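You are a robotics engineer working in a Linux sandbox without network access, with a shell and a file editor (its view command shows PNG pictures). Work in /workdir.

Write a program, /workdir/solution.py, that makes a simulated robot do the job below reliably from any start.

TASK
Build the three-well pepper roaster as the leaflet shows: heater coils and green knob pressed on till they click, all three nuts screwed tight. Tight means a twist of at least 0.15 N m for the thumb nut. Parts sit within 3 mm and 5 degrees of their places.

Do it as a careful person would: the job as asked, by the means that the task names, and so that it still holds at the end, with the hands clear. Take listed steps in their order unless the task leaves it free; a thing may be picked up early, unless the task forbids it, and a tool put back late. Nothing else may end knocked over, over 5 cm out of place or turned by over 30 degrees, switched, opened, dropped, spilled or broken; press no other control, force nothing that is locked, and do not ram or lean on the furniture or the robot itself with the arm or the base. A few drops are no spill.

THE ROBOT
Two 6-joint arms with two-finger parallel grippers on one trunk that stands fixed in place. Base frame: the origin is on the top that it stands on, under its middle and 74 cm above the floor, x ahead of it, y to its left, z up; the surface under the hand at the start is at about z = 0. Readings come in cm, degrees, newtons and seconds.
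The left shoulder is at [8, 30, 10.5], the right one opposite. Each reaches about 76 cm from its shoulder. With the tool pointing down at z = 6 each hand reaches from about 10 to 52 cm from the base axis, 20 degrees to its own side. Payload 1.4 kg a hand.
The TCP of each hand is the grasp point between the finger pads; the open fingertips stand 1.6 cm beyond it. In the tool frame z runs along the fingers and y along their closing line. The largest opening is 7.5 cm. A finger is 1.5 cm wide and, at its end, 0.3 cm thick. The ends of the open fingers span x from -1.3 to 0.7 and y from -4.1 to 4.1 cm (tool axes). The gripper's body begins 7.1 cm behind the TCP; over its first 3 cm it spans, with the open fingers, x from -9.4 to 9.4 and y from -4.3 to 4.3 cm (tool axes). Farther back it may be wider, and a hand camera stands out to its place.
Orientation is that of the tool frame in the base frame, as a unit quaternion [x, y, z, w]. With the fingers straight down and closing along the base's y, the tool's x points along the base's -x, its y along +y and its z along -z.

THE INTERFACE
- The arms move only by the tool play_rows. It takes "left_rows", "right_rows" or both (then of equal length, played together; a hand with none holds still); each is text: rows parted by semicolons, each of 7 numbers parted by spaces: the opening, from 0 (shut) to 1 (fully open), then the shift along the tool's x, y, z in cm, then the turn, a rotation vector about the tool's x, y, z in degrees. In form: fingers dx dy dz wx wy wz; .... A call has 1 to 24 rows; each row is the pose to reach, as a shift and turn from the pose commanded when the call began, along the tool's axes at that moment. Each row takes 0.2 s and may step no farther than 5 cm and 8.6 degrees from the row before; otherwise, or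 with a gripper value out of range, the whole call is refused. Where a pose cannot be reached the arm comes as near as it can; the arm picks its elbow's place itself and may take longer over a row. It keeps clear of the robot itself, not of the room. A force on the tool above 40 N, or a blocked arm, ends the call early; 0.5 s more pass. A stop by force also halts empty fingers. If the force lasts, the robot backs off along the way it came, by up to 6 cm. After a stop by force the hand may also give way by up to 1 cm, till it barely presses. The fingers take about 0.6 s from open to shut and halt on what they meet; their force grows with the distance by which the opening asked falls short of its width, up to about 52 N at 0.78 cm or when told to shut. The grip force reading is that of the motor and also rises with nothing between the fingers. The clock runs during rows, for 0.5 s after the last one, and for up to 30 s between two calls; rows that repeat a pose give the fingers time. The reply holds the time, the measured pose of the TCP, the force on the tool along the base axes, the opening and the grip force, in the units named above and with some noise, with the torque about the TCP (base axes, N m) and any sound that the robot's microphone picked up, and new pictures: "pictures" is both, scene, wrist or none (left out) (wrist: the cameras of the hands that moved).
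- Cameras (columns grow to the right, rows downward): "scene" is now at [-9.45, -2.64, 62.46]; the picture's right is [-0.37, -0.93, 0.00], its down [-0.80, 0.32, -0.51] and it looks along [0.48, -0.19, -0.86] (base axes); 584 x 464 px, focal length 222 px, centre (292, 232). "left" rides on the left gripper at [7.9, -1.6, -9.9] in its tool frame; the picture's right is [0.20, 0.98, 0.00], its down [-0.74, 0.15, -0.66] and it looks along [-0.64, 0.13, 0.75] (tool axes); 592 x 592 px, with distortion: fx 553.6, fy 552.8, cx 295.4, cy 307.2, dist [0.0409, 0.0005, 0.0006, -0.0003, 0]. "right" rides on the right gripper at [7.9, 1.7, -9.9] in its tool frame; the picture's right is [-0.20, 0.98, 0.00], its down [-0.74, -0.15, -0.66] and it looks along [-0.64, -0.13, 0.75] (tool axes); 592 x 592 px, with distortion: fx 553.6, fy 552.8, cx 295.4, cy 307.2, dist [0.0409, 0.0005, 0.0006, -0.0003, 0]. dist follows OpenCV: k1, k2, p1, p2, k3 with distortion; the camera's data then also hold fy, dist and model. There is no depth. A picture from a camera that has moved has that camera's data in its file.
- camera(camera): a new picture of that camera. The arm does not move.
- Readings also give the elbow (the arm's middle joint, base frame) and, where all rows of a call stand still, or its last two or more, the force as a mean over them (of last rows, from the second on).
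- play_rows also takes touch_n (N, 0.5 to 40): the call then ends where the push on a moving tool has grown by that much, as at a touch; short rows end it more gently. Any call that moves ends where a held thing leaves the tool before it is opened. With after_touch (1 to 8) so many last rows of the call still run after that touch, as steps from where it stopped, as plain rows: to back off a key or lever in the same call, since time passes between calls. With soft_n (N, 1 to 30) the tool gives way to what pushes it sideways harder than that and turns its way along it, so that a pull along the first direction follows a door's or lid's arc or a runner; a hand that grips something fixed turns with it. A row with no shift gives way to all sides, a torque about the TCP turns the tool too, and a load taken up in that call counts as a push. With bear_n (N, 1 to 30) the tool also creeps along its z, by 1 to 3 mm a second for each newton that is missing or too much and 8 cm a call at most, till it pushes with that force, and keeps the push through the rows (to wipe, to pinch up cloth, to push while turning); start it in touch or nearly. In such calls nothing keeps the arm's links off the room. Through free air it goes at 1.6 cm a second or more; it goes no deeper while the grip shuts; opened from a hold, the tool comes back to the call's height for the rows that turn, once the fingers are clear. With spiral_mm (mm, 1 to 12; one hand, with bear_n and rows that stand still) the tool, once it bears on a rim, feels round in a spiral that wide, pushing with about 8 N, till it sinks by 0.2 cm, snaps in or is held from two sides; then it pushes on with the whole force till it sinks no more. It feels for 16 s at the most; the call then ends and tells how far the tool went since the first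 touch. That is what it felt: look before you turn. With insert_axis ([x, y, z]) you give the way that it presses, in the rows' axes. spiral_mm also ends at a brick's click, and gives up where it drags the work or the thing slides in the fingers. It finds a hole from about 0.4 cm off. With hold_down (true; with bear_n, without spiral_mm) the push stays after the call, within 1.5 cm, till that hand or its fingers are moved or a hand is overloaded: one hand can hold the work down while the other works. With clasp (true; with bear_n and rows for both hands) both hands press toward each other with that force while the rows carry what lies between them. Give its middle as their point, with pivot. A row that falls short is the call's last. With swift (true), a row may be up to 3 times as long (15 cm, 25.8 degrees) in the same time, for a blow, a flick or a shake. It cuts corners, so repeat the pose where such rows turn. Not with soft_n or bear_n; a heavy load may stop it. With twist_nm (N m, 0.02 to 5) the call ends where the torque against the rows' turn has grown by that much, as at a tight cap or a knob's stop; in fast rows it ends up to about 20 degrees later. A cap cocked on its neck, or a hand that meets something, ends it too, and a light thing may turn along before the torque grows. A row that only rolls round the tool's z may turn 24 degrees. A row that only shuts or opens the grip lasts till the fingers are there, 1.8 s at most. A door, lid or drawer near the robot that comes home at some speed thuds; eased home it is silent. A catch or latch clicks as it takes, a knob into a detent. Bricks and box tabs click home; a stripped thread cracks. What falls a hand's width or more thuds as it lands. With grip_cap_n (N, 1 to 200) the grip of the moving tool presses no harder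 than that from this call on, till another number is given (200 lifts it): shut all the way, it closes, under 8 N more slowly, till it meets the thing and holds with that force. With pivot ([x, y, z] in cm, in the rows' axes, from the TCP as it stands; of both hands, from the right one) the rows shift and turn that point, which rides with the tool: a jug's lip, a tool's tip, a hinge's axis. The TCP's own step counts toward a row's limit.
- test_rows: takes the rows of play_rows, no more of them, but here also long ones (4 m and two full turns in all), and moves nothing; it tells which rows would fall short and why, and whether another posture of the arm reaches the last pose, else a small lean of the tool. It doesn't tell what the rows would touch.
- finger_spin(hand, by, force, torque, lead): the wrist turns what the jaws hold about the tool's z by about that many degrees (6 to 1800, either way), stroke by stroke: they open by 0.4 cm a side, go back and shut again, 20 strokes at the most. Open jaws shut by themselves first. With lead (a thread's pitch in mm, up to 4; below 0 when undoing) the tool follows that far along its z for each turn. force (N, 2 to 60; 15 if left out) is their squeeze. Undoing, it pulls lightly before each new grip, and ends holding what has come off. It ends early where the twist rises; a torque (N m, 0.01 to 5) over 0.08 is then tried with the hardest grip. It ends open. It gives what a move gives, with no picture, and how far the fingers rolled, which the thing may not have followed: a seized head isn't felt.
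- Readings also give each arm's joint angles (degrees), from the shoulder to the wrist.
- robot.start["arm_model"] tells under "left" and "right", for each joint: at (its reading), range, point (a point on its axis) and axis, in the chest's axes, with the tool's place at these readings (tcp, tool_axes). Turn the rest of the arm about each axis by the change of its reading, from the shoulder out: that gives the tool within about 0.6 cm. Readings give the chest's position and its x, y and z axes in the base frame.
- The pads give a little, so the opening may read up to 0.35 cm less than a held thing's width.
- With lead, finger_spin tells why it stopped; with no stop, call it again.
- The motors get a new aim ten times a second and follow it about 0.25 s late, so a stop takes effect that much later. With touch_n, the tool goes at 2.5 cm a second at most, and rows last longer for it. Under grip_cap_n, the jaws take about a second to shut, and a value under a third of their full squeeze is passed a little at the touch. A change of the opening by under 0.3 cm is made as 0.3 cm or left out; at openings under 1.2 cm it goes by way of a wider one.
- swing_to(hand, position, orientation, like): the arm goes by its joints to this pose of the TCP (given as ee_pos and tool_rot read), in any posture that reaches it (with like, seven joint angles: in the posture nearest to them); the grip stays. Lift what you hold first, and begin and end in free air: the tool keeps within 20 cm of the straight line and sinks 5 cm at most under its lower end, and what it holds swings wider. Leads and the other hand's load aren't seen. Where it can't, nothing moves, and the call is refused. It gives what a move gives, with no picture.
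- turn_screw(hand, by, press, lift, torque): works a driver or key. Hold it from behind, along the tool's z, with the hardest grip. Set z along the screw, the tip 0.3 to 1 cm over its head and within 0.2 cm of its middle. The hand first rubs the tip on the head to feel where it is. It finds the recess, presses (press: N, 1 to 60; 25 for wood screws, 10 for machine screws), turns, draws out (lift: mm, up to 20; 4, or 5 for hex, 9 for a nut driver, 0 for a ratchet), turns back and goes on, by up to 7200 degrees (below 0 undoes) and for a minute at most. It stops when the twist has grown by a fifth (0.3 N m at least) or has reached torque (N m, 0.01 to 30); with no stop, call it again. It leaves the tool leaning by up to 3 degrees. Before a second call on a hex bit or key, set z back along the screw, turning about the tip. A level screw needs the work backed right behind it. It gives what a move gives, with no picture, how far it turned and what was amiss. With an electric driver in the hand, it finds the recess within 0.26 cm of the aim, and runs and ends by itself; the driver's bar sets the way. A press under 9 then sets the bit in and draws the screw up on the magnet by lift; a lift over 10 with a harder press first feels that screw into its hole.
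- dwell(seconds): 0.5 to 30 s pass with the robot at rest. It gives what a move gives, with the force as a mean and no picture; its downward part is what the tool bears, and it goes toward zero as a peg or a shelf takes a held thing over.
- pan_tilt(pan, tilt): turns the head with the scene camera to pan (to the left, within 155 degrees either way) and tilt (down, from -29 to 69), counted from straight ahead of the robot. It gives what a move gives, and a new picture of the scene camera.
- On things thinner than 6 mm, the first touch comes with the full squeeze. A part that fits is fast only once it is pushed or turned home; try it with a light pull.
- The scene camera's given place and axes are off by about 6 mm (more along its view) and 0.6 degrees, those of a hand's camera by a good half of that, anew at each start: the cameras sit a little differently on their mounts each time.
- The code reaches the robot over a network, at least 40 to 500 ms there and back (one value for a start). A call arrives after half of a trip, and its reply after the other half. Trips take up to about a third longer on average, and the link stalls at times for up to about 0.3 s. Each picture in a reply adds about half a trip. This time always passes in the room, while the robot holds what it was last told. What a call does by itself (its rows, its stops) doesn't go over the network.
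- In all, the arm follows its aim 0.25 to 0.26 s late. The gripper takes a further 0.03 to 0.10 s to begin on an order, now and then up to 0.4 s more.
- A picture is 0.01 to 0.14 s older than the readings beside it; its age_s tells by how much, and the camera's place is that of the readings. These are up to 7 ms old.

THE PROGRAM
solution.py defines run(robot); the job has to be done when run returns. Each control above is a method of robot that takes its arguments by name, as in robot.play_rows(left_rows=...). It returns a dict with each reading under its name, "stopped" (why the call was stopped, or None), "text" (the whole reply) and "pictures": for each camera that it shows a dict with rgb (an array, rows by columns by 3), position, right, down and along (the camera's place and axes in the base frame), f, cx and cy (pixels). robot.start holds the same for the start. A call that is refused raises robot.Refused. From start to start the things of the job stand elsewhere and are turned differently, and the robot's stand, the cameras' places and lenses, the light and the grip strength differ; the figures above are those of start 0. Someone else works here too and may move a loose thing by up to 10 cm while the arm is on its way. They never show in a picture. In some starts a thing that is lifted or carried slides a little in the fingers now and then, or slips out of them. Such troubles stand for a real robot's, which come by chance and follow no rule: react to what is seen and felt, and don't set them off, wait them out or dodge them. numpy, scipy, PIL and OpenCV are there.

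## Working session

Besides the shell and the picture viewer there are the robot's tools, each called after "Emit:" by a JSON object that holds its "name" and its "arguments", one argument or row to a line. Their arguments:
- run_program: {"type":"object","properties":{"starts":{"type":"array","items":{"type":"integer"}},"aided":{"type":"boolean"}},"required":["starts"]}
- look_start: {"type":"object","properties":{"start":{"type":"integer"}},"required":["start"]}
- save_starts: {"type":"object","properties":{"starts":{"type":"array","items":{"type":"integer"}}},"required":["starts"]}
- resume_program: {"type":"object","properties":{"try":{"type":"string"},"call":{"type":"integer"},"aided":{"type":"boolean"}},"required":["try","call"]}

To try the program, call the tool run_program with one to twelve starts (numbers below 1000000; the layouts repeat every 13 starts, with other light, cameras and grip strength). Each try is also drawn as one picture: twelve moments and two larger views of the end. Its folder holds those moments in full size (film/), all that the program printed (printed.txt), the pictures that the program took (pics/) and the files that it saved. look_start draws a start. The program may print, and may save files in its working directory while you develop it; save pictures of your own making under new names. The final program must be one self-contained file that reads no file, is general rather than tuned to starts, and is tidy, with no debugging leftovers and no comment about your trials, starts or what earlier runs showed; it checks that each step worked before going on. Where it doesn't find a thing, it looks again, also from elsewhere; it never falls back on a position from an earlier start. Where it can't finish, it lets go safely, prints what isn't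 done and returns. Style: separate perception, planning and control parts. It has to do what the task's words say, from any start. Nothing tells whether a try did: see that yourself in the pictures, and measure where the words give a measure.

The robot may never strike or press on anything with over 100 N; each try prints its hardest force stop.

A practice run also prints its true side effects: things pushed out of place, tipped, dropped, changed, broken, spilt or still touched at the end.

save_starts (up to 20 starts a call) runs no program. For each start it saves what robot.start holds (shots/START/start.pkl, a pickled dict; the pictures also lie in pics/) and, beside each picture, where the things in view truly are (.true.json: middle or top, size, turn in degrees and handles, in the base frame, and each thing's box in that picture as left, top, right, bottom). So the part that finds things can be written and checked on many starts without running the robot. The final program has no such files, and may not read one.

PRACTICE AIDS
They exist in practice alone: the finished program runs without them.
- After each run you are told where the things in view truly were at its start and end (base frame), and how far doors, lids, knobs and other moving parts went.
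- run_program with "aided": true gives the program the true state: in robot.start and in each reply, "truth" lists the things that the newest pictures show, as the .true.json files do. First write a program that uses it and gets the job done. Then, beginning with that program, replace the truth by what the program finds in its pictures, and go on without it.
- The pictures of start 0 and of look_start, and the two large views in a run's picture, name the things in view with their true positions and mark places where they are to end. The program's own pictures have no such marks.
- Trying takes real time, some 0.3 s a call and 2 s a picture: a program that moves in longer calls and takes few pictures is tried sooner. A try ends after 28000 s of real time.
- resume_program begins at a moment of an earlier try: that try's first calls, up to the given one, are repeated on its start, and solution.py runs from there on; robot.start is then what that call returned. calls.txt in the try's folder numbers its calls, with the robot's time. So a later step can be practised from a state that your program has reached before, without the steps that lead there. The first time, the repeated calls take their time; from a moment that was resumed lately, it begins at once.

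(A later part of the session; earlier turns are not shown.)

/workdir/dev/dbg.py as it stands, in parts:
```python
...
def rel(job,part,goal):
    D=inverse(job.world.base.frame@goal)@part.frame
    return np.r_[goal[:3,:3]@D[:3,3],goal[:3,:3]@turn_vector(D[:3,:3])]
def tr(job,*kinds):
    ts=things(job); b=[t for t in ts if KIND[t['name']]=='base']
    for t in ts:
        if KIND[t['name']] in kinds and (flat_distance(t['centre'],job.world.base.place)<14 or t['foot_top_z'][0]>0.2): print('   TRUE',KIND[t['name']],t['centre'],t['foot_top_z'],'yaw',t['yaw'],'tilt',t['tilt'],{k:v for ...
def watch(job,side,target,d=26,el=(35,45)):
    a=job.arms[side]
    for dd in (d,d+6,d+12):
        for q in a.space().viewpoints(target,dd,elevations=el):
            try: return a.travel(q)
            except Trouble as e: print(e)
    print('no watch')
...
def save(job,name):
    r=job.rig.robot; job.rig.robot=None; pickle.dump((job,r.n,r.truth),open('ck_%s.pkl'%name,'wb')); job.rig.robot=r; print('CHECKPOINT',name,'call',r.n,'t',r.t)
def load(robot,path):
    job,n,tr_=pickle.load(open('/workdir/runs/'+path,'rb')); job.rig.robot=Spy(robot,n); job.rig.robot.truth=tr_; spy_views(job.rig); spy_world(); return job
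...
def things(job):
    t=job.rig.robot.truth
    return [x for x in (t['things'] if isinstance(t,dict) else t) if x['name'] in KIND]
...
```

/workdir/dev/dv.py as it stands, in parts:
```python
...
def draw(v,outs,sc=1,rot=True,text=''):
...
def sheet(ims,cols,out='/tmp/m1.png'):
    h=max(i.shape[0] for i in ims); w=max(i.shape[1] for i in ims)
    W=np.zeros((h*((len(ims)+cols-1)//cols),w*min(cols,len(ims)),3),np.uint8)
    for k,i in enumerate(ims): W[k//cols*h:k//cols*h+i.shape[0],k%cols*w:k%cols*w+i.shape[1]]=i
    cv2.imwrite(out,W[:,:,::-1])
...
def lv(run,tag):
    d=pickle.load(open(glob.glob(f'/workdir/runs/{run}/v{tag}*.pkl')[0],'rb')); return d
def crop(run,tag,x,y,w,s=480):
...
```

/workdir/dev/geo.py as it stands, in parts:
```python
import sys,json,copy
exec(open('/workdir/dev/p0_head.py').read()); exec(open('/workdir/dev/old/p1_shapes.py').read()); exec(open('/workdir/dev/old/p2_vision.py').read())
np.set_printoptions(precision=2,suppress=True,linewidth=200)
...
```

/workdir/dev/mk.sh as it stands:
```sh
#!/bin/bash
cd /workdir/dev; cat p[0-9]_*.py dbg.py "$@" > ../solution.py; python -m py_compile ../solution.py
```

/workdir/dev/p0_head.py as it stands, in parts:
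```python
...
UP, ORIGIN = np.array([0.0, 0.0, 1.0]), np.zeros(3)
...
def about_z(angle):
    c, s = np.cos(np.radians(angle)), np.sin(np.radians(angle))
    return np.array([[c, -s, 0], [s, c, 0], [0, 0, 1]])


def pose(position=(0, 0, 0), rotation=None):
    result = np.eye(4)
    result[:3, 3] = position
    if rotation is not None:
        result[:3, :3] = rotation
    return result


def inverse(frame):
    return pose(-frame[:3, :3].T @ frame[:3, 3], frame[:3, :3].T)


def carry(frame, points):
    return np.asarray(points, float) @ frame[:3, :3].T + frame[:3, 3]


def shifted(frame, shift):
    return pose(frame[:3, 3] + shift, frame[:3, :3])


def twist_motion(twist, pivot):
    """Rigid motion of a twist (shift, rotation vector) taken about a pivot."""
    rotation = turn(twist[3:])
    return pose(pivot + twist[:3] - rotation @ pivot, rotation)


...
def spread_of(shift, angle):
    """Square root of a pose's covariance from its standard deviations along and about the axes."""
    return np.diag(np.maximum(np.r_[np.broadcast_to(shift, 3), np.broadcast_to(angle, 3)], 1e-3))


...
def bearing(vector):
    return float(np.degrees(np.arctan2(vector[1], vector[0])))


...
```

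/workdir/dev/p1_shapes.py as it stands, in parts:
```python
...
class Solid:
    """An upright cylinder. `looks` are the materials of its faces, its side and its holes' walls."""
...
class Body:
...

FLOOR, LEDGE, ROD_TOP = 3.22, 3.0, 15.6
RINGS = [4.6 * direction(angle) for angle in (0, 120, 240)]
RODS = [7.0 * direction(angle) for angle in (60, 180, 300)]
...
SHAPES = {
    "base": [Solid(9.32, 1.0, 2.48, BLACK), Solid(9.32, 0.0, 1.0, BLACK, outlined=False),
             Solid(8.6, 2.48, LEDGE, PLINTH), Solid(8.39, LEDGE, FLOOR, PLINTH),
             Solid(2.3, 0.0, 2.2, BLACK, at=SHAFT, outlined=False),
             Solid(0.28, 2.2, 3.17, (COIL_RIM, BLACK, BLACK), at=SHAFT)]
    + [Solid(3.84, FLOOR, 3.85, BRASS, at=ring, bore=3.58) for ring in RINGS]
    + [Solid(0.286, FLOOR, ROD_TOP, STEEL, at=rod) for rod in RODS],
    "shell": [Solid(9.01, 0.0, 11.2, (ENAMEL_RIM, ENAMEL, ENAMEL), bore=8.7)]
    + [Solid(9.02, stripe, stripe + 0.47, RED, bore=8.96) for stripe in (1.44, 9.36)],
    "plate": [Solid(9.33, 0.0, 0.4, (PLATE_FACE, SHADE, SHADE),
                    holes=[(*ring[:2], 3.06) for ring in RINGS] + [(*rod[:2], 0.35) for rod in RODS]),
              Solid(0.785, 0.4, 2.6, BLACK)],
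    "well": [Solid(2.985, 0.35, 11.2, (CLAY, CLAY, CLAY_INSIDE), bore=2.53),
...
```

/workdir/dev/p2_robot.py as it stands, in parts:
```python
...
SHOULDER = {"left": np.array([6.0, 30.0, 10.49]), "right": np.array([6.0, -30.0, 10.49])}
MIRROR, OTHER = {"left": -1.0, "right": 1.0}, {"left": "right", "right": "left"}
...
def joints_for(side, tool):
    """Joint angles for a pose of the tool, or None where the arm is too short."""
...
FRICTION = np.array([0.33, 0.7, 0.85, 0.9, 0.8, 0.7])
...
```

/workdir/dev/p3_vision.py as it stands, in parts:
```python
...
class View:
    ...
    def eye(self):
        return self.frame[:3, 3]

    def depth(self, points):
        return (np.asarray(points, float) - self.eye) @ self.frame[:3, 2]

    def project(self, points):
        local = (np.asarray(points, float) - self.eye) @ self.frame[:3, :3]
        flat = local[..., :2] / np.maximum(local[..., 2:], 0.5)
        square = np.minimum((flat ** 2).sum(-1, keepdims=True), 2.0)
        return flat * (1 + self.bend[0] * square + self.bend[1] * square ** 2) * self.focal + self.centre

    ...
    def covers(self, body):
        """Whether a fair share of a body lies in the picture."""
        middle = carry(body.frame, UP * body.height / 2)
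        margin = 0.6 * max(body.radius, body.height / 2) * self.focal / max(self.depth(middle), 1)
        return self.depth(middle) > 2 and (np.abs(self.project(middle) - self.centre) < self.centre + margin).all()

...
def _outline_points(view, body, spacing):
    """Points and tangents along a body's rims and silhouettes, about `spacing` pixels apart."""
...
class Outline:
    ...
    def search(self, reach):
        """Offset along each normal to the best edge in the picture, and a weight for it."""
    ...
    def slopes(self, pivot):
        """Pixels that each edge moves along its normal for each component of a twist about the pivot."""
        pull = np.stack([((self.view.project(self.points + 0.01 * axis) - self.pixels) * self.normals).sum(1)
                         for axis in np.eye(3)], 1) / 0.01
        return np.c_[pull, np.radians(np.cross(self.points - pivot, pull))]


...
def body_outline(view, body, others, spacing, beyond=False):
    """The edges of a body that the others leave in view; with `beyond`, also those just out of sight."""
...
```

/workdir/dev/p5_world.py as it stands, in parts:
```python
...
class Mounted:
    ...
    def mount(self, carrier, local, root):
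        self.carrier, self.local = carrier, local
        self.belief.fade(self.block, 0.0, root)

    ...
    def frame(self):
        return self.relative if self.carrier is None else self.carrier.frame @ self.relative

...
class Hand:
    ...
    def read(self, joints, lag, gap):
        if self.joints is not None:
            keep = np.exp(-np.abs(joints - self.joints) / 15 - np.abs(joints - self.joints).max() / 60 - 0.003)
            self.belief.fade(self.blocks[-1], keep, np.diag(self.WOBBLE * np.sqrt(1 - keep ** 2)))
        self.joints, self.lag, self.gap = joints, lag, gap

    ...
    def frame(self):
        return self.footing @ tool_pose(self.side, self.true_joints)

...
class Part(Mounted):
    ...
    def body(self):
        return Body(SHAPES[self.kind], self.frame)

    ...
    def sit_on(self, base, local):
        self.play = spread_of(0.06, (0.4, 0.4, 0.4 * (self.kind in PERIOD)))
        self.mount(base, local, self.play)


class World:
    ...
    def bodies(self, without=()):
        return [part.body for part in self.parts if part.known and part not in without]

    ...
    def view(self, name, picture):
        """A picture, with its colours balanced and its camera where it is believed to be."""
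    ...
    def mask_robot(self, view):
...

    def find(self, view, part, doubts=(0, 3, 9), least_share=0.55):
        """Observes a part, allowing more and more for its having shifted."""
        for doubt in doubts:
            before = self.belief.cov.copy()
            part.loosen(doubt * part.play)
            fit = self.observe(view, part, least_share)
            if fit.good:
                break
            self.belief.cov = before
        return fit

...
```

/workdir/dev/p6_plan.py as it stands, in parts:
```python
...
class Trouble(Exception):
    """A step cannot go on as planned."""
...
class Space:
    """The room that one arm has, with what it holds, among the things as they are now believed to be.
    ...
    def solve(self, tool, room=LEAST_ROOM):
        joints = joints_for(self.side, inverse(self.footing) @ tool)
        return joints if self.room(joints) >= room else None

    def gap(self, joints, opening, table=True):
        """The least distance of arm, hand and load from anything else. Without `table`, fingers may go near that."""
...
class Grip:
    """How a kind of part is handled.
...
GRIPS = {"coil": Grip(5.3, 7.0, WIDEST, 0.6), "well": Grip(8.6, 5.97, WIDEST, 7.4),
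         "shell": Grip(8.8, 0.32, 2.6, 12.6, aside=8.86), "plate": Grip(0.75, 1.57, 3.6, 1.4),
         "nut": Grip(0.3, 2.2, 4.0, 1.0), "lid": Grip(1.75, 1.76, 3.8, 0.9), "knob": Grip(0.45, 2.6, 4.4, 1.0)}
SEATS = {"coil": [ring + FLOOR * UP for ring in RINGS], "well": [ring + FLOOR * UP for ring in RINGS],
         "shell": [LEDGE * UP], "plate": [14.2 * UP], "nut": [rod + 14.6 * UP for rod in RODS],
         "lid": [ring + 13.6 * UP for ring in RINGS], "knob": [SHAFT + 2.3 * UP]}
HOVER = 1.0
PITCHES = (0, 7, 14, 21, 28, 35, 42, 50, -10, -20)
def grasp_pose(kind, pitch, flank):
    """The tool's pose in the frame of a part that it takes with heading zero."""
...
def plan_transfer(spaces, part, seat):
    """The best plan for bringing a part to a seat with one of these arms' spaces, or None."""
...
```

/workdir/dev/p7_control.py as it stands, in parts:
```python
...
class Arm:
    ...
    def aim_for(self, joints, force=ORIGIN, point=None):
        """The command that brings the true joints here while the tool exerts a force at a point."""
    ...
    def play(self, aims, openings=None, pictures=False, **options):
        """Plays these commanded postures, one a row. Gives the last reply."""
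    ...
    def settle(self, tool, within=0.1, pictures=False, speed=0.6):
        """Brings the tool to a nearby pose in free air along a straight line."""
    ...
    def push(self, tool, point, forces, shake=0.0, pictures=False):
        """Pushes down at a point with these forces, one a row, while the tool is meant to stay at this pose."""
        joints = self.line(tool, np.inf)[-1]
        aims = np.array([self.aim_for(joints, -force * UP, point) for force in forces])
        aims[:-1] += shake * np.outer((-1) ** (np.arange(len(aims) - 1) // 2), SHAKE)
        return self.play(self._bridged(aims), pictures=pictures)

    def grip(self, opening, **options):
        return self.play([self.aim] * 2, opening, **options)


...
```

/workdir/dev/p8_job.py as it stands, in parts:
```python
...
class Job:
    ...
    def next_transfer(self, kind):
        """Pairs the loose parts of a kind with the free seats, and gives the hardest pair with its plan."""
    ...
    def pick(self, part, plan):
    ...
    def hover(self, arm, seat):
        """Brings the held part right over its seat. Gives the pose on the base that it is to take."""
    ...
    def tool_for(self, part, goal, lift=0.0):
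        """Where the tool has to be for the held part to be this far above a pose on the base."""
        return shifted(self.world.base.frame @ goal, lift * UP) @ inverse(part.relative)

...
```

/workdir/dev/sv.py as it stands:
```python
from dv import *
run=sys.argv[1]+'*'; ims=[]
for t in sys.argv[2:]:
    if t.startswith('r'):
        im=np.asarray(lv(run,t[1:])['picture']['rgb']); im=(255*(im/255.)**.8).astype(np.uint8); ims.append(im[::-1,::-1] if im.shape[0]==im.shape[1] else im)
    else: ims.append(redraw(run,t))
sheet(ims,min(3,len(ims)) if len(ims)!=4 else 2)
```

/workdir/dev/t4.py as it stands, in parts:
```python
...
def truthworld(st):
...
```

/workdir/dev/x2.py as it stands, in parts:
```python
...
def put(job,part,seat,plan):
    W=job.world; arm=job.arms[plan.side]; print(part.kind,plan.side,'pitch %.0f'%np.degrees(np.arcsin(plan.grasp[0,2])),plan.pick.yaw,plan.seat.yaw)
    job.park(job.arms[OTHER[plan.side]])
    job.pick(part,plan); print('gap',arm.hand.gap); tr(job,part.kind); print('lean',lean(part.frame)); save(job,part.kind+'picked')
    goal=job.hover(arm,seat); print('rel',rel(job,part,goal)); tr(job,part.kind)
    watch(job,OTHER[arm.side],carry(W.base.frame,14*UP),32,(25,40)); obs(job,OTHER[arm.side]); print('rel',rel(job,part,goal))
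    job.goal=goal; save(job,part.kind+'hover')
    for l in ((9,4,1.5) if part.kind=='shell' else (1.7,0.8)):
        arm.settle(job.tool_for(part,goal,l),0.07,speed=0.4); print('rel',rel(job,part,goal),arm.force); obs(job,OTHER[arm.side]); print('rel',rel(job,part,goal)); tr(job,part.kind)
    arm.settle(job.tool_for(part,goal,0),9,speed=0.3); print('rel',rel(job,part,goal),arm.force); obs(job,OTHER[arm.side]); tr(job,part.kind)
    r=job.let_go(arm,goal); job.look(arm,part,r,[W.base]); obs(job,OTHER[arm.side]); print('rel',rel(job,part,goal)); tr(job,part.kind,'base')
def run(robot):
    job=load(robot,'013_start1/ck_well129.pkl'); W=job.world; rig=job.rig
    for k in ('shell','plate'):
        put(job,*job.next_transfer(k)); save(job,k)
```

```bash
cd /workdir/dev; ls ../runs/014_start1/v*; head -8 ../runs/014_start1/printed.txt; python sv.py 014 144 r166 174
```

```text
../runs/014_start1/v130_right.pkl
../runs/014_start1/v131_right.pkl
../runs/014_start1/v132_right.pkl
../runs/014_start1/v138_right.pkl
../runs/014_start1/v139_right.pkl
../runs/014_start1/v140_right.pkl
../runs/014_start1/v141_right.pkl
../runs/014_start1/v142_right.pkl
../runs/014_start1/v144_left.pkl
../runs/014_start1/v149_left.pkl
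../runs/014_start1/v154_left.pkl
../runs/014_start1/v158_left.pkl
../runs/014_start1/v160_left.pkl
../runs/014_start1/v162_right.pkl
../runs/014_start1/v163_left.pkl
../runs/014_start1/v166_right.pkl
../runs/014_start1/v168_right.pkl
../runs/014_start1/v169_right.pkl
../runs/014_start1/v170_right.pkl
../runs/014_start1/v174_right.pkl
shell right pitch 35 186 372
gap 0.26
   TRUE shell [38.1, -40.2, 6.9] [0.9, 13.0] yaw -111.0 tilt 2 
lean 2.305347548996092
CHECKPOINT shellpicked call 138 t 492.5
rel [-0.15 -0.25 12.77 -0.82  0.5   0.1 ]
   TRUE shell [30.3, -15.2, 21.4] [15.7, 27.2] yaw -68.0 tilt 1 
144_left  base 0.67/185 shell 0.89/521 well 0.63/24 well 0.43/0! well 0.15/0! coil 0.64/30 coil 0.72/35 coil 0.82/186
```

```bash
cd /workdir/dev; python sv.py 014 144 170 174
```

```text
(no output)
```

View /tmp/m1.png

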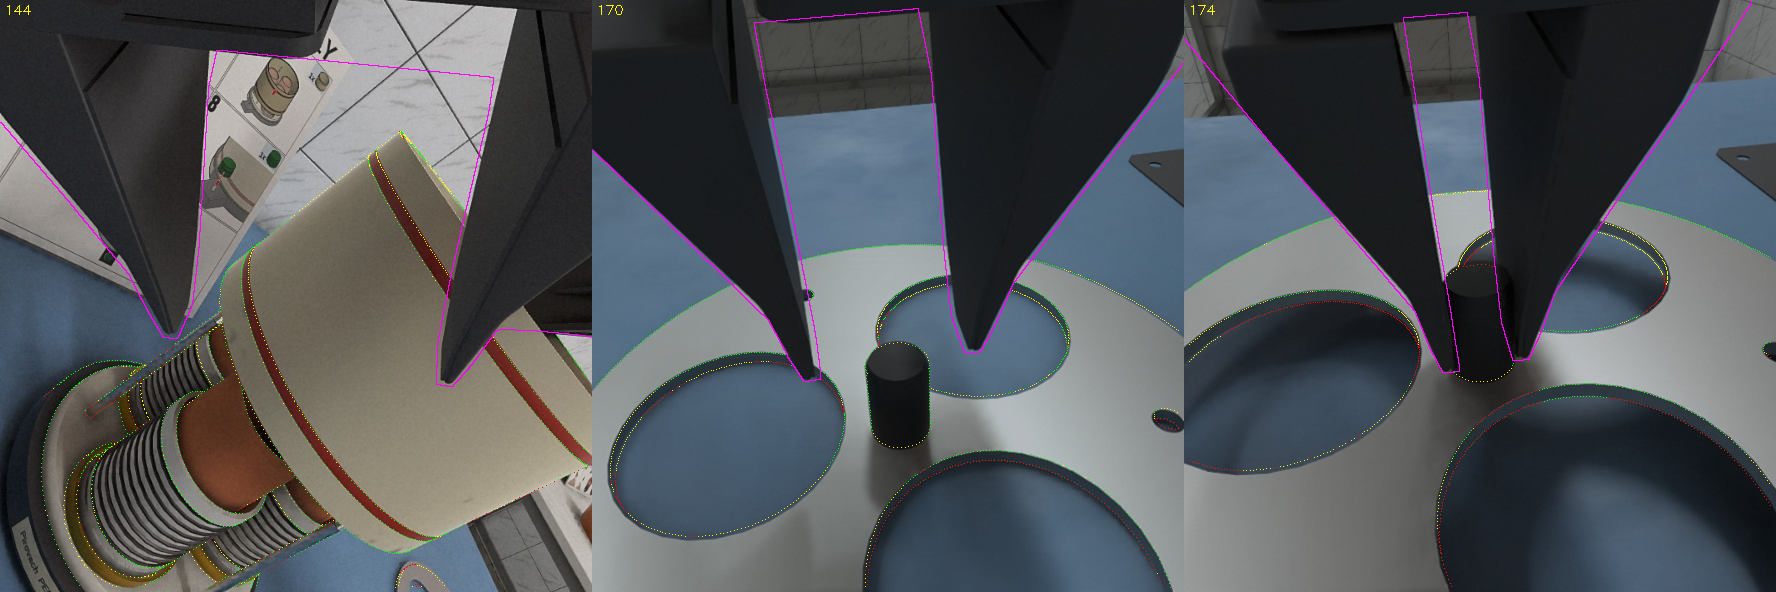

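```bash
cd /workdir/dev; cat > sf.py <<'E'
from dv import *
from scipy.spatial import cKDTree
def gather(specs,kind,maxd=30):
    out=[]
    for f in specs:
        d=pickle.load(open(f,'rb')); W=d['world']; v=None
        for p in W.parts:
            if p.kind==kind and p.known and d['name']!='scene':
                if v is None: v=W.view(d['name'],d['picture']); W.mask_robot(v)
                if v.covers(p.body) and np.linalg.norm(carry(p.frame,UP*p.body.height/2)-v.eye)<maxd:
                    if W.find(v,p,least_share=0.35).good:
                        v2=copy.copy(v); v2.tag=f[-26:]; out.append([v2,p.frame,W.bodies([p])])
    return out
def shapefit(L,make,G,keys,iters=(5,4,3,3,2.5,2.5),sd=0.3):
    G=dict(G); G0=dict(G); n=len(keys)
    for reach in iters:
        H=np.eye(n)/sd**2; g=np.array([G0[k]-G[k] for k in keys])/sd**2; keep=[]; sh=[]
        for e in L:
            v,F,oth=e; b=Body(make(G),F); piv=carry(F,UP*b.height/2); o=body_outline(v,b,oth,3)
            if len(o)<20: keep.append(None); continue
            off,w=o.search(reach); w=w/(1+(off/(0.45*reach))**2)**2; A=o.slopes(piv); B=np.zeros((len(o),n)); sh.append((o.search(2.5)[1]*np.exp(-0.5*(off/1.2)**2)).sum()/np.where(o.unsure,0.5,1).sum())
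            for i,k in enumerate(keys):
                G2=dict(G); G2[k]+=0.001; P=_outline_points(v,Body(make(G2),F),3)[0]; dd,j=cKDTree(P).query(o.points)
                B[:,i]=np.where(dd<0.003,((v.project(P[j])-o.pixels)*o.normals).sum(1)/0.001,0)
            N=A.T@(w[:,None]*A)+np.diag([30,30,30,1,1,1.]); C=A.T@(w[:,None]*B); r=A.T@(w*off)
            H+=B.T@(w[:,None]*B)-C.T@np.linalg.solve(N,C); g+=B.T@(w*off)-C.T@np.linalg.solve(N,r); keep.append((N,C,r,piv))
        d=np.linalg.solve(H,g)
        for k,x in zip(keys,d): G[k]+=x
        for e,kk in zip(L,keep):
            if kk: e[1]=twist_motion(np.linalg.solve(kk[0],kk[2]-kk[1]@d),kk[3])@e[1]
    print(len(L),'views; share',np.percentile(sh,[0,25,50,100]),' '.join('%s=%.3f(%.3f)'%(k,G[k],s) for k,s in zip(keys,np.sqrt(np.diag(np.linalg.inv(H))))))
    return G
def files(*pats): return [f for p in pats for f in sorted(glob.glob('/workdir/runs/'+p+'.pkl'))]
def showfit(L,make,G,idx,cols=3,sc=1): sheet([draw(L[i][0],[body_outline(L[i][0],Body(make(G),L[i][1]),L[i][2],4)],sc,text=L[i][0].tag) for i in idx],cols)
E
cat > s1.py <<'E'
from sf import *
d=json.load(open('/workdir/shots/1/pics/000_scene.true.json')); d=d['things'] if isinstance(d,dict) else d
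print({t['name']:t['size'] for t in d})
def plate(G): return [Solid(G['R'],0,G['t'],(PLATE_FACE,SHADE,SHADE),holes=[(*r[:2],G['h']) for r in RINGS]+[(*r[:2],G['rh']) for r in RODS]),Solid(G['k'],G['t'],G['kz'],BLACK)]
G=dict(R=9.33,t=0.6,h=3.08,rh=0.38,k=0.785,kz=2.8); SHAPES['plate']=plate(G)
L=gather(files('014*/v16[6-9]*','014*/v17*','010*/v0[12]*right'),'plate',35); G=shapefit(L,plate,G,list(G))
def shell(G): return [Solid(G['R'],G['z0'],11.2,(ENAMEL_RIM,ENAMEL,ENAMEL),bore=G['ri'])]+[Solid(G['R']+0.01,z,z+G['w'],RED,bore=G['R']-0.05) for z in (G['s1'],G['s2'])]
G=dict(R=9.01,z0=0,ri=8.7,w=0.47,s1=1.44,s2=9.36)
L=gather(files('014*/v1[345]*'),'shell',40); G=shapefit(L,shell,G,list(G)[1:])
def well(G): return [Solid(G['R'],G['z0'],G['zs'],CLAY,bore=G['ri']-0.01),Solid(G['Rt'],G['zs'],11.2,(CLAY,CLAY,CLAY_INSIDE),bore=G['ri']),Solid(2.7,0,1,CLAY_INSIDE,outlined=False)]
G=dict(R=3.0,z0=0.35,zs=11.0,Rt=2.85,ri=2.53)
L=gather(files('013*/v07*','013*/v09*','013*/v1*'),'well',22); G=shapefit(L,well,G,list(G)[1:])
E
python s1.py
```

```text
{'roaster base': [18.8, 23.0, 15.6], 'clay well': [6.0, 6.0, 11.2], 'roaster shell': [18.0, 18.0, 11.2], 'roaster top plate': [18.6, 18.6, 2.8], 'well lid': [6.1, 6.1, 3.2], 'heater coil': [7.0, 7.0, 7.4], 'thumb nut': [2.3, 2.3, 1.4], 'green knob': [2.7, 2.7, 1.8]}Traceback (most recent call last):
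  File "/workdir/dev/s1.py", line 6, in <module>
    L=gather(files('014*/v16[6-9]*','014*/v17*','010*/v0[12]*right'),'plate',35); G=shapefit(L,plate,G,list(G))
  File "/workdir/dev/sf.py", line 11, in gather
    if W.find(v,p,least_share=0.35).good:
       ~~~~~~^^^^^^^^^^^^^^^^^^^^^^
  File "/workdir/dev/p5_world.py", line 220, in find
    part.loosen(doubt * part.play)
                        ^^^^^^^^^
AttributeError: 'Part' object has no attribute 'play'. Did you mean: 'place'?
```

```bash
cd /workdir/dev; sed -i "s/,'010\*\/v0\[12\]\*right'//" s1.py; python s1.py | tail -3
```

```text
{'roaster base': [18.8, 23.0, 15.6], 'clay well': [6.0, 6.0, 11.2], 'roaster shell': [18.0, 18.0, 11.2], 'roaster top plate': [18.6, 18.6, 2.8], 'well lid': [6.1, 6.1, 3.2], 'heater coil': [7.0, 7.0, 7.4], 'thumb nut': [2.3, 2.3, 1.4], 'green knob': [2.7, 2.7, 1.8]}Traceback (most recent call last):
  File "/workdir/dev/s1.py", line 6, in <module>
    L=gather(files('014*/v16[6-9]*','014*/v17*'),'plate',35); G=shapefit(L,plate,G,list(G))
                                                                ~~~~~~~~^^^^^^^^^^^^^^^^^^^
  File "/workdir/dev/sf.py", line 23, in shapefit
    G2=dict(G); G2[k]+=0.001; P=_outline_points(v,Body(make(G2),F),3)[0]; dd,j=cKDTree(P).query(o.points)
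                                ^^^^^^^^^^^^^^^
NameError: name '_outline_points' is not defined
```

```bash
cd /workdir/dev; sed -i "1a from dv import _outline_points" sf.py; python s1.py | tail -3
```

```text
5 views; share [0.52 0.62 0.64 0.65] R=9.319(0.003) t=0.564(0.003) h=3.098(0.001) rh=0.379(0.003) k=0.790(0.002) kz=2.829(0.006)
11 views; share [0.62 0.64 0.67 0.9 ] z0=-0.035(0.006) ri=8.765(0.002) w=0.487(0.001) s1=1.393(0.005) s2=9.321(0.003)
22 views; share [0.32 0.39 0.44 0.78] z0=0.350(0.300) zs=11.014(0.007) Rt=2.939(0.002) ri=2.533(0.001)
```

```bash
cd /workdir/dev; python - <<'E'
s=open('p1_shapes.py').read()
s=s.replace("FLOOR, LEDGE, ROD_TOP = 3.22, 3.0, 15.6","FLOOR, LEDGE, ROD_TOP = 3.2, 2.4, 15.6")
s=s.replace("Solid(9.32, 1.0, 2.48, BLACK)","Solid(9.35, 1.0, LEDGE, BLACK)").replace("Solid(9.32, 0.0, 1.0","Solid(9.35, 0.0, 1.0").replace("Solid(8.6, 2.48, LEDGE, PLINTH), Solid(8.39, LEDGE, FLOOR, PLINTH)","Solid(8.6, LEDGE, 2.93, PLINTH), Solid(8.4, 2.93, FLOOR, PLINTH)")
s=s.replace("Solid(9.01, 0.0, 11.2, (ENAMEL_RIM, ENAMEL, ENAMEL), bore=8.7)","Solid(9.0, 0.0, 11.2, (ENAMEL_RIM, ENAMEL, ENAMEL), bore=8.74)").replace("Solid(9.02, stripe, stripe + 0.47, RED, bore=8.96) for stripe in (1.44, 9.36)","Solid(9.01, stripe, stripe + 0.49, RED, bore=8.95) for stripe in (1.4, 9.32)")
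s=s.replace("Solid(9.33, 0.0, 0.4,","Solid(9.31, 0.02, 0.58,").replace("3.06) for ring","3.1) for ring").replace("0.35) for rod","0.38) for rod").replace("Solid(0.785, 0.4, 2.6, BLACK)","Solid(0.79, 0.58, 2.8, BLACK)")
open('p1_shapes.py','w').write(s)
s=open('p6_plan.py').read()
s=s.replace('Grip(8.8, 0.32, 2.6, 12.6, aside=8.86), "plate": Grip(0.75, 1.57, 3.6, 1.4)','Grip(8.8, 0.32, 2.6, 13.2, aside=8.86), "plate": Grip(0.9, 1.6, 3.6, 2.0)').replace('Grip(0.3, 2.2, 4.0, 1.0)','Grip(0.3, 2.2, 4.0, 1.4)')
s=s.replace('[14.2 * UP]','[13.6 * UP]').replace('rod + 14.6 * UP','rod + 14.2 * UP').replace('ring + 13.6 * UP','ring + 13.5 * UP')
open('p6_plan.py','w').write(s)
s=open('p5_world.py').read()
s=s.replace("doubts=(0, 3, 9), least_share=0.55","doubts=(0, 3, 9), least_share=0.5")
open('p5_world.py','w').write(s)
s=open('x2.py').read()
s=s[:s.index('def run')]+'''def run(robot):
    job=load(robot,'014_start1/ck_shell.pkl'); W=job.world; rig=job.rig
    sh=W.parts[1]; sh.sit_on(W.base,pose(SEATS['shell'][0]))
    for k in ('plate',):
        put(job,*job.next_transfer(k)); save(job,k)
'''
s=s.replace('(1.7,0.8)','(2.3,1.2)')
open('x2.py','w').write(s)
E
./mk.sh x2.py
```

```text
(no output)
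```

Emit:
{"name": "resume_program", "arguments": {
  "try": "014_start1",
  "call": 163,
  "aided": true
}}

```text
start 1: the program ran to its end; ended at 680 s after 30 calls; force stops 0; side effects: none; picture: runs/015_start1/film.png
truly, at the start (base frame, cm): roaster base middle [28.4, -15.0, 7.8], turned -90.0 degrees; clay well middle [42.5, 1.4, 5.6], turned -103.0 degrees; clay well middle [43.6, 11.3, 5.6], turned -101.0 degrees; clay well middle [38.6, 20.8, 5.6], turned -77.0 degrees; roaster shell middle [38.5, -40.3, 5.6], turned -109.0 degrees; roaster top plate middle [18.6, -54.0, 1.4], turned -68.0 degrees; well lid middle [14.7, 1.0, 1.6], turned -125.0 degrees; well lid middle [19.0, 11.0, 1.6], turned -99.0 degrees; well lid middle [10.8, 11.4, 1.6], turned -91.0 degrees; heater coil middle [28.4, 2.2, 3.7], turned -82.0 degrees; heater coil middle [31.4, 12.1, 3.7], turned -91.0 degrees; heater coil middle [29.2, 23.5, 3.7], turned -90.0 degrees; thumb nut middle [12.8, -16.1, 0.7], turned -78.0 degrees; thumb nut middle [13.9, -28.8, 0.7], turned -118.0 degrees; thumb nut middle [22.3, -33.5, 0.7], turned -109.0 degrees; green knob middle [13.5, -8.2, 0.9], turned -83.0 degrees
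truly, at the end (base frame, cm): roaster base middle [28.4, -15.0, 7.8], turned -90.0 degrees; clay well middle [35.1, -15.0, 8.8], turned -126.0 degrees; clay well middle [28.3, -19.0, 8.8], turned -110.0 degrees; clay well middle [28.3, -11.0, 8.8], turned -120.0 degrees; roaster shell middle [30.5, -15.0, 8.0], turned -68.0 degrees; roaster top plate middle [30.5, -15.0, 15.0], turned 150.0 degrees; well lid middle [14.7, 1.0, 1.6], turned -125.0 degrees; well lid middle [19.0, 11.0, 1.6], turned -99.0 degrees; well lid middle [10.8, 11.4, 1.6], turned -91.0 degrees; thumb nut middle [12.8, -16.1, 0.7], turned -78.0 degrees; thumb nut middle [13.9, -28.8, 0.7], turned -118.0 degrees; thumb nut middle [22.3, -33.5, 0.7], turned -109.0 degrees; green knob middle [13.5, -8.2, 0.9], turned -83.0 degrees; leaflet middle [59.0, -2.4, 13.3], turned -90.0 degrees
plate right pitch 21 180 420
gap 1.51
   TRUE plate [18.4, -53.7, 2.9] [1.2, 4.6] yaw -68.0 tilt 1 
lean 1.3822754021879196
CHECKPOINT platepicked call 174 t 614.8
rel [-0.04 -0.04  2.46 -0.17  0.13  0.18]
   TRUE plate [30.6, -15.1, 17.6] [16.2, 19.0] yaw 150.0 tilt 0 
181_left  base 0.40/17! shell 0.75/396 plate 0.60/340 well 0.60/29 well 0.33/7! well 0.47/12! coil 0.52/16 coil 0.64/21 coil 0.55/3!
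rel [ 0.   -0.03  2.48 -0.12 -0.05  0.15]
CHECKPOINT platehover call 181 t 645.4
rel [-0.03 -0.03  2.27 -0.11 -0.05  0.15] [ 2.3  0.4 -0.6]
185_left  base 0.52/20 shell 0.78/396 plate 0.62/366 well 0.58/26 well 0.34/9! well 0.48/16! coil 0.61/18 coil 0.63/20 coil 0.52/2!
rel [-0.01 -0.03  2.25 -0.1  -0.06  0.17]
   TRUE plate [30.5, -15.0, 17.3] [15.9, 18.8] yaw 150.0 tilt 0 
rel [ 0.04 -0.05  1.17 -0.09 -0.01 -0.04] [ 1.7  1.1 -1.2]
188_left  base 0.43/37! shell 0.75/360 plate 0.65/366 well 0.61/25 well 0.38/16! well 0.42/19! coil 0.00/0! coil 0.50/10 coil 0.05/0!
rel [ 0.03 -0.05  1.16 -0.09  0.   -0.01]
   TRUE plate [30.5, -15.0, 16.3] [14.9, 17.7] yaw 150.0 tilt 0 
rel [-0.   -0.   -0.06 -0.15  0.11  0.04] [ 0.1  0.2 -1.9]
190_left  base 0.32/12! shell 0.91/293 plate 0.62/223 well 0.84/88 well 0.82/53 well 0.85/55 coil 0.00/0! coil 0.00/0! coil 0.00/0!
   TRUE plate [30.5, -15.0, 15.1] [13.6, 16.5] yaw 150.0 tilt 0 
193_left  base 0.41/16! shell 0.92/297 plate 0.67/273 well 0.89/93 well 0.87/75 well 0.90/78 coil 0.00/0! coil 0.00/0! coil 0.00/0!
rel [ 0.    0.01 -0.08 -0.06 -0.01  0.09]
   TRUE base [28.4, -15.0, 7.8] [0.0, 15.6] yaw -90.0 tilt 0 
   TRUE plate [30.5, -15.0, 15.0] [13.6, 16.4] yaw 150.0 tilt 0 
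CHECKPOINT plate call 193 t 679.4
```

```bash
cd /workdir/dev; cat > t6.py <<'E'
from t4 import *
for st in (0,1,4,8):
    W=truthworld(st)
    for kind in ('coil','well','shell','plate'):
        for p,s in zip([p for p in W.parts if p.kind==kind],SEATS[kind]): p.mount(W.base,pose(s),spread_of(0,0)); p.known=True
    for s in SEATS['nut']:
        o=''
        for sd in SHOULDER:
            sp=Space(W,sd,None,[],True)
            for pitch in (0,7,14,21,28,35):
                g=grasp_pose('nut',pitch,0); ok=[]
                for yaw in range(-180,180,4):
                    T=W.base.frame@pose(s,about_z(yaw))@g; qs=[sp.solve(shifted(T,l*UP),3) for l in (0,2)]
                    ok.append(all(q is not None and sp.gap(q,3.2,False)>0.1 for q in qs))
                best=max(len(x) for x in ''.join('1' if k else ' ' for k in ok*2).split(' '))
                o+=' %s%d:%d'%(sd[0],pitch,best*4) if best else ''
        print(st,carry(W.base.frame,s)[:2],o)
E
python t6.py; cat > x2.py <<'E'
VERB=True
def obs(job,side):
    W=job.world; v=job.rig.view(side); o=''
    for p in W.parts:
        if p.known and p.carrier is not None and v.covers(p.body) and p.kind in ('plate','nut','lid','knob','shell') or p is W.base:
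            f=W.find(v,p,(0,3))
    return v
def run(robot):
    job=load(robot,'015_start1/ck_plate.pkl'); W=job.world; rig=job.rig
    part=[p for p in W.parts if p.kind=='nut'][2]; seat=SEATS['nut'][2]
    global PITCHES; PITCHES=(14,)
    plan=plan_transfer([Space(W,'right',None,[part],True)],part,W.base.frame@pose(seat)); arm=job.arms['right']
    job.pick(part,plan); print('gap',arm.hand.gap); tr(job,part.kind); save(job,part.kind+'picked')
    goal=job.hover(arm,seat); print('rel',rel(job,part,goal)); tr(job,part.kind)
    watch(job,OTHER[arm.side],carry(W.base.frame,seat+UP),22,(20,30)); obs(job,OTHER[arm.side]); print('rel',rel(job,part,goal))
    arm.settle(job.tool_for(part,goal,1.6),0.05,speed=0.4); obs(job,OTHER[arm.side]); print('rel',rel(job,part,goal)); tr(job,part.kind)
    job.goal=goal; save(job,part.kind+'hover')
    arm.settle(job.tool_for(part,goal,0.8),9,speed=0.2); obs(job,OTHER[arm.side]); print('rel',rel(job,part,goal),arm.force); tr(job,part.kind)
    save(job,part.kind+'on')
E
./mk.sh x2.py
```

```text
0 [ 34.   -18.94]  r7:92 r14:136 r21:144 r28:148 r35:148
0 [ 23.5 -25. ]  r7:52 r14:108 r21:116 r28:116 r35:116
0 [ 34.   -31.06]  r7:104 r14:144 r21:144 r28:144 r35:144
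1 [34.   -8.94]  l28:88 l35:112 r14:116 r21:136 r28:144 r35:148
1 [ 23.5 -15. ]  l28:84 l35:108 r7:108 r14:132 r21:140 r28:140 r35:136
1 [ 34.   -21.06]  r7:96 r14:136 r21:144 r28:148 r35:144
4 [35.39 11.75]  l14:120 l21:136 l28:144 l35:144 r28:28 r35:88
4 [25.1   5.33]  l7:76 l14:136 l21:144 l28:148 l35:148 r14:56 r21:116 r28:132 r35:140
4 [35.81 -0.36]  l21:100 l28:124 l35:132 r21:100 r28:124 r35:136
8 [38.3  11.46]  l14:100 l21:128 l28:140 l35:144 r35:72
8 [27.7   5.59]  l7:36 l14:132 l21:140 l28:148 l35:148 r21:104 r28:124 r35:132
8 [38.09 -0.66]  l21:80 l28:112 l35:128 r21:88 r28:116 r35:132
```

Emit:
{"name": "resume_program", "arguments": {
  "try": "015_start1",
  "call": 193,
  "aided": true
}}

```text
start 1: the program ran to its end; ended at 744 s after 18 calls; force stops 0; side effects: pr nut is still touched; picture: runs/016_start1/film.png
truly, at the start (base frame, cm): roaster base middle [28.4, -15.0, 7.8], turned -90.0 degrees; clay well middle [42.5, 1.4, 5.6], turned -103.0 degrees; clay well middle [43.6, 11.3, 5.6], turned -101.0 degrees; clay well middle [38.6, 20.8, 5.6], turned -77.0 degrees; roaster shell middle [38.5, -40.3, 5.6], turned -109.0 degrees; roaster top plate middle [18.6, -54.0, 1.4], turned -68.0 degrees; well lid middle [14.7, 1.0, 1.6], turned -125.0 degrees; well lid middle [19.0, 11.0, 1.6], turned -99.0 degrees; well lid middle [10.8, 11.4, 1.6], turned -91.0 degrees; heater coil middle [28.4, 2.2, 3.7], turned -82.0 degrees; heater coil middle [31.4, 12.1, 3.7], turned -91.0 degrees; heater coil middle [29.2, 23.5, 3.7], turned -90.0 degrees; thumb nut middle [12.8, -16.1, 0.7], turned -78.0 degrees; thumb nut middle [13.9, -28.8, 0.7], turned -118.0 degrees; thumb nut middle [22.3, -33.5, 0.7], turned -109.0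 degrees; green knob middle [13.5, -8.2, 0.9], turned -83.0 degrees
truly, at the end (base frame, cm): roaster base middle [28.4, -15.0, 7.8], turned -90.0 degrees; clay well middle [35.1, -15.0, 8.8], turned -126.0 degrees; clay well middle [28.3, -19.0, 8.8], turned -110.0 degrees; clay well middle [28.3, -11.0, 8.8], turned -120.0 degrees; roaster shell middle [30.5, -15.0, 8.0], turned -68.0 degrees; roaster top plate middle [30.5, -15.0, 15.0], turned 150.0 degrees; well lid middle [14.7, 1.0, 1.6], turned -125.0 degrees; well lid middle [19.0, 11.0, 1.6], turned -99.0 degrees; well lid middle [10.8, 11.4, 1.6], turned -91.0 degrees; heater coil middle [28.2, -19.0, 6.9], turned -89.0 degrees; heater coil middle [35.1, -15.0, 6.9], turned -138.0 degrees; thumb nut middle [12.8, -16.1, 0.7], turned -78.0 degrees; thumb nut middle [13.9, -28.8, 0.7], turned -118.0 degrees; thumb nut middle [34.0, -21.0, 15.8], turned -55.0 degrees; green knob middle [13.5, -8.2, 0.9], turned -83.0 degrees; leaflet middle [59.0, -2.4, 13.3], turned -90.0 degrees
   194_right nut 0.61/59 [ 0.47 -0.31  0.02 -0.01 -0.28  0.03]
   196_right nut 0.53/64 [-0.06  0.03  0.01 -0.09 -0.08 -0.  ]
   197_right nut 0.51/62 [-0.03  0.    0.03 -0.04 -0.12 -0.01]
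   201_right nut 0.52/42 [ 0.12 -0.12 -0.06 -0.07 -0.07  0.  ]
gap 2.13
   TRUE nut [22.1, -33.4, 2.7] [2.0, 3.4] yaw -110.0 tilt 1 
CHECKPOINT nutpicked call 201 t 709.5
   202_right base 0.52/5! [-0.37  0.06 -0.   -0.    0.01 -1.28]
   202_right nut 0.49/33! [ 0.25  0.04 -0.21  0.85 -1.95  0.03]
   203_right base 0.69/5! [ 0.06 -0.05  0.    0.   -0.    0.13]
   203_right nut 0.49/33! [ 0.2  -0.01 -0.16  1.41 -1.87 -0.01]
   204_right base 0.64/4! [ 0.07 -0.    0.   -0.   -0.    0.27]
   204_right nut 0.45/30! [ 0.15 -0.01 -0.12  1.02 -1.14 -0.  ]
   205_right base 0.70/4! [ 0.08 -0.04  0.    0.   -0.    0.2 ]
   205_right nut 0.48/32! [ 0.17 -0.01 -0.14  1.3  -1.78  0.01]
rel [-0.01 -0.06  1.95 -0.26 -0.12 -0.04]
   TRUE nut [33.9, -21.1, 17.0] [16.3, 17.7] yaw -55.0 tilt 0 
   207_left base 0.69/12 [ 0.05 -0.01  0.02 -0.03 -0.05  0.05]
   207_left shell 0.40/13! [ 0.02 -0.1   0.03  0.5   0.06  0.  ]
   207_left plate 0.72/297 [ 0.03 -0.16  0.09  0.07  0.22  0.11]
   207_left nut 0.69/6! [ 0.05 -0.04  0.1   0.03 -0.21 -0.01]
rel [-0.01 -0.06  1.95 -0.26 -0.12 -0.04]
   209_left base 0.73/10 [-0.04  0.08 -0.   -0.   -0.   -0.14]
   209_left shell 0.61/24 [-0.    0.   -0.   -0.01 -0.   -0.  ]
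   209_left plate 0.74/290 [ 0.01 -0.02 -0.09  0.24  0.13  0.14]
   209_left nut 0.79/13 [-0.05 -0.09  0.07 -0.01  0.1  -0.04]
rel [-0.04 -0.14  1.69 -0.2   0.14  0.15]
   TRUE nut [33.9, -21.1, 16.6] [15.9, 17.3] yaw -55.0 tilt 0 
CHECKPOINT nuthover call 209 t 738.0
   211_left base 0.78/9! [ 0.01 -0.   -0.   -0.    0.   -0.07]
   211_left shell 0.54/19 [ 0.   -0.03 -0.    0.05 -0.01 -0.  ]
   211_left plate 0.74/281 [ 0.02 -0.04 -0.02  0.13 -0.01  0.03]
   211_left nut 0.64/10 [-0.01 -0.03  0.    0.04 -0.04 -0.01]
rel [ 0.07 -0.12  0.87 -0.08 -0.34 -0.18] [-0.5  0.2 -0.8]
   TRUE nut [34.0, -21.0, 15.8] [15.1, 16.5] yaw -55.0 tilt 0 
CHECKPOINT nuton call 211 t 743.7
```

```bash
cd /workdir/dev; cat > sc.py <<'E'
from dv import *
# crops around a kind: run kind tags...
run=sys.argv[1]+'*'; kind=sys.argv[2]; ims=[]; S=400
for t in sys.argv[3:]:
    d=lv(run,t); W=d['world']; v=W.view(d['name'],d['picture']); W.mask_robot(v)
    ps=sorted([p for p in W.parts if p.kind==kind and p.known and v.covers(p.body)],key=lambda p:np.linalg.norm(p.place-v.eye)); p=ps[0]; f=W.find(v,p,least_share=0.3)
    c=v.project(carry(p.frame,UP*p.body.height/2)); R=1.9*max(p.body.radius,p.body.height/2)*v.focal[0]/v.depth(p.place); sc=max(1,int(round(S/2/R)))
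    rgb=v.rgb; v.rgb=255*(np.clip(rgb,0,255)/255)**0.7
    for outs in ([],[body_outline(v,q.body,W.bodies([q]),2) for q in W.parts if q.known]):
        im=np.pad(draw(v,outs,sc,rot=False),((S,S),(S,S),(0,0))); x,y=(c*sc).astype(int)+S; im=np.ascontiguousarray(im[y-S//2:y+S//2,x-S//2:x+S//2][::-1,::-1]); cv2.putText(im,'%s %.2f'%(t,f.share),(4,14),0,0.45,(255,255,0),1); ims.append(im)
sheet(ims[::2]+ims[1::2],len(ims)//2)
E
python sc.py 016 nut 197 205 209 211
```

```text
(no output)
```

View /tmp/m1.png

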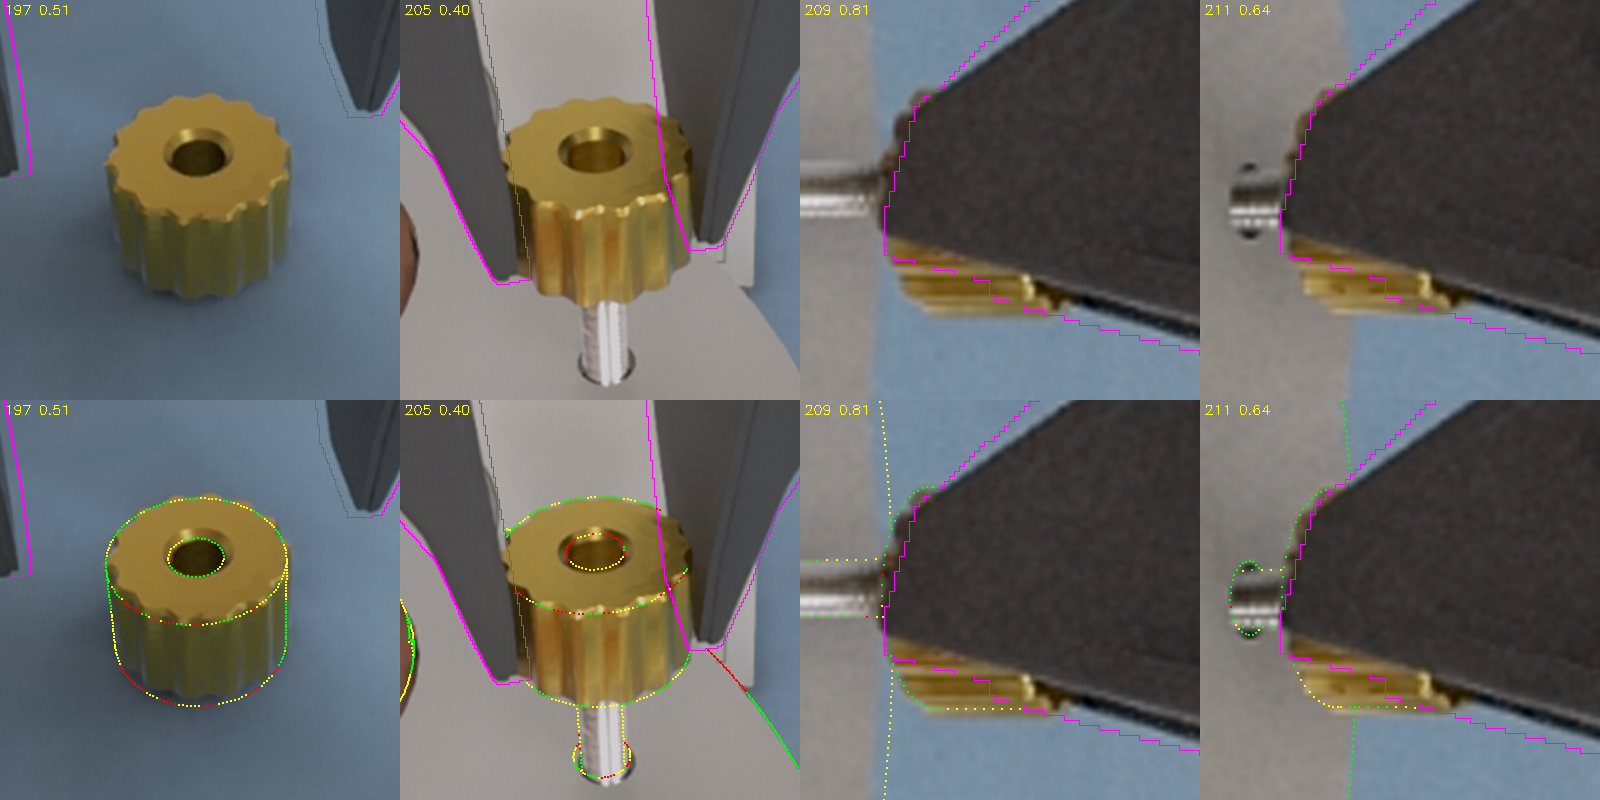

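```bash
cd /workdir/dev; python - <<'E'
s=open('p7_control.py').read()
s=s.replace('''    def grip(self''','''    def sweep(self, tools, force=0.0, point=None, openings=None, pictures=False, **options):
        """Goes through these poses, one a row, leading each joint by its friction, and bears down at a point."""
        to_arm = inverse(self.hand.footing)
        path = [joints_for(self.side, to_arm @ tool) for tool in tools]
        if any(joints is None for joints in path):
            raise Trouble(f"the {self.side} arm is too short")
        steps = np.diff([self.hand.true_joints] + path, axis=0)
        ways = [np.zeros(6)]
        for step in steps:
            ways.append(np.clip(ways[-1] + step / 0.5, -1, 1))
        aims = [self.aim_for(joints, -force * UP, point) + 0.85 * FRICTION * way for joints, way in zip(path, ways[1:])]
        return self.play(aims, openings, pictures, **options)

    def grip(self''')
open('p7_control.py','w').write(s)
E
cat > x2.py <<'E'
VERB=False
def run(robot):
    job=load(robot,'016_start1/ck_nuton.pkl'); W=job.world; rig=job.rig; arm=job.arms['right']; part=arm.load; goal=job.goal; seat=goal[:3,3]
    y0=bearing(goal[:3,0]); hold=inverse(part.relative); print(y0,bearing(-hold[:3,0]))
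    def tool(yaw,h): return W.base.frame@pose(seat+h*UP,about_z(yaw))@hold
    sp=Space(W,'right',None,[part]); ok=[y for y in np.arange(y0-120,y0+120,2) if (q:=sp.solve(tool(y,0),4)) is not None and sp.solve(tool(y,1.5),4) is not None and sp.gap(q,3.2,False)>0.1]
    lo,hi=ok[0],ok[-1]; print(lo,hi,len(ok))
    def state(r,t):
        rig.robot.truth=r['truth']; n=[x for x in things(job) if x['name']=='thumb nut' and x['centre'][2]>5]
        print(t,'h %.2f'%rel(job,part,goal)[2],rel(job,part,goal)[:2],'F',arm.force,'M',r['right_moment'],'lag',arm.hand.lag,'gap',arm.hand.gap,[(x['foot_top_z'][0],x['yaw'],x['tilt']) for x in n])
    r=arm.push(tool(y0,0.8),part.place,[1,2,3,4,4,4,4],pictures='wrist'); state(r,'push')
    y=y0
    for k in range(8):
        h=rel(job,part,goal)[2]
        ys=np.linspace(y,lo,2+int((y-lo)/6.5))[1:]
        r=arm.sweep([tool(a,h) for a in ys],3.0,part.place,pictures='wrist'); state(r,'turn')
        h=rel(job,part,goal)[2]
        r=arm.sweep([tool(lo,h)]*3,0,None,[0,3.2,3.2])
        ys=np.linspace(lo,hi,2+int((hi-lo)/6.5))[1:]
        r=arm.sweep([tool(a,h) for a in ys],pictures='wrist'); state(r,'back'); rig.view('right',r); y=hi
        arm.grip(0)
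    save(job,'x')
E
./mk.sh x2.py
```

```text
(no output)
```

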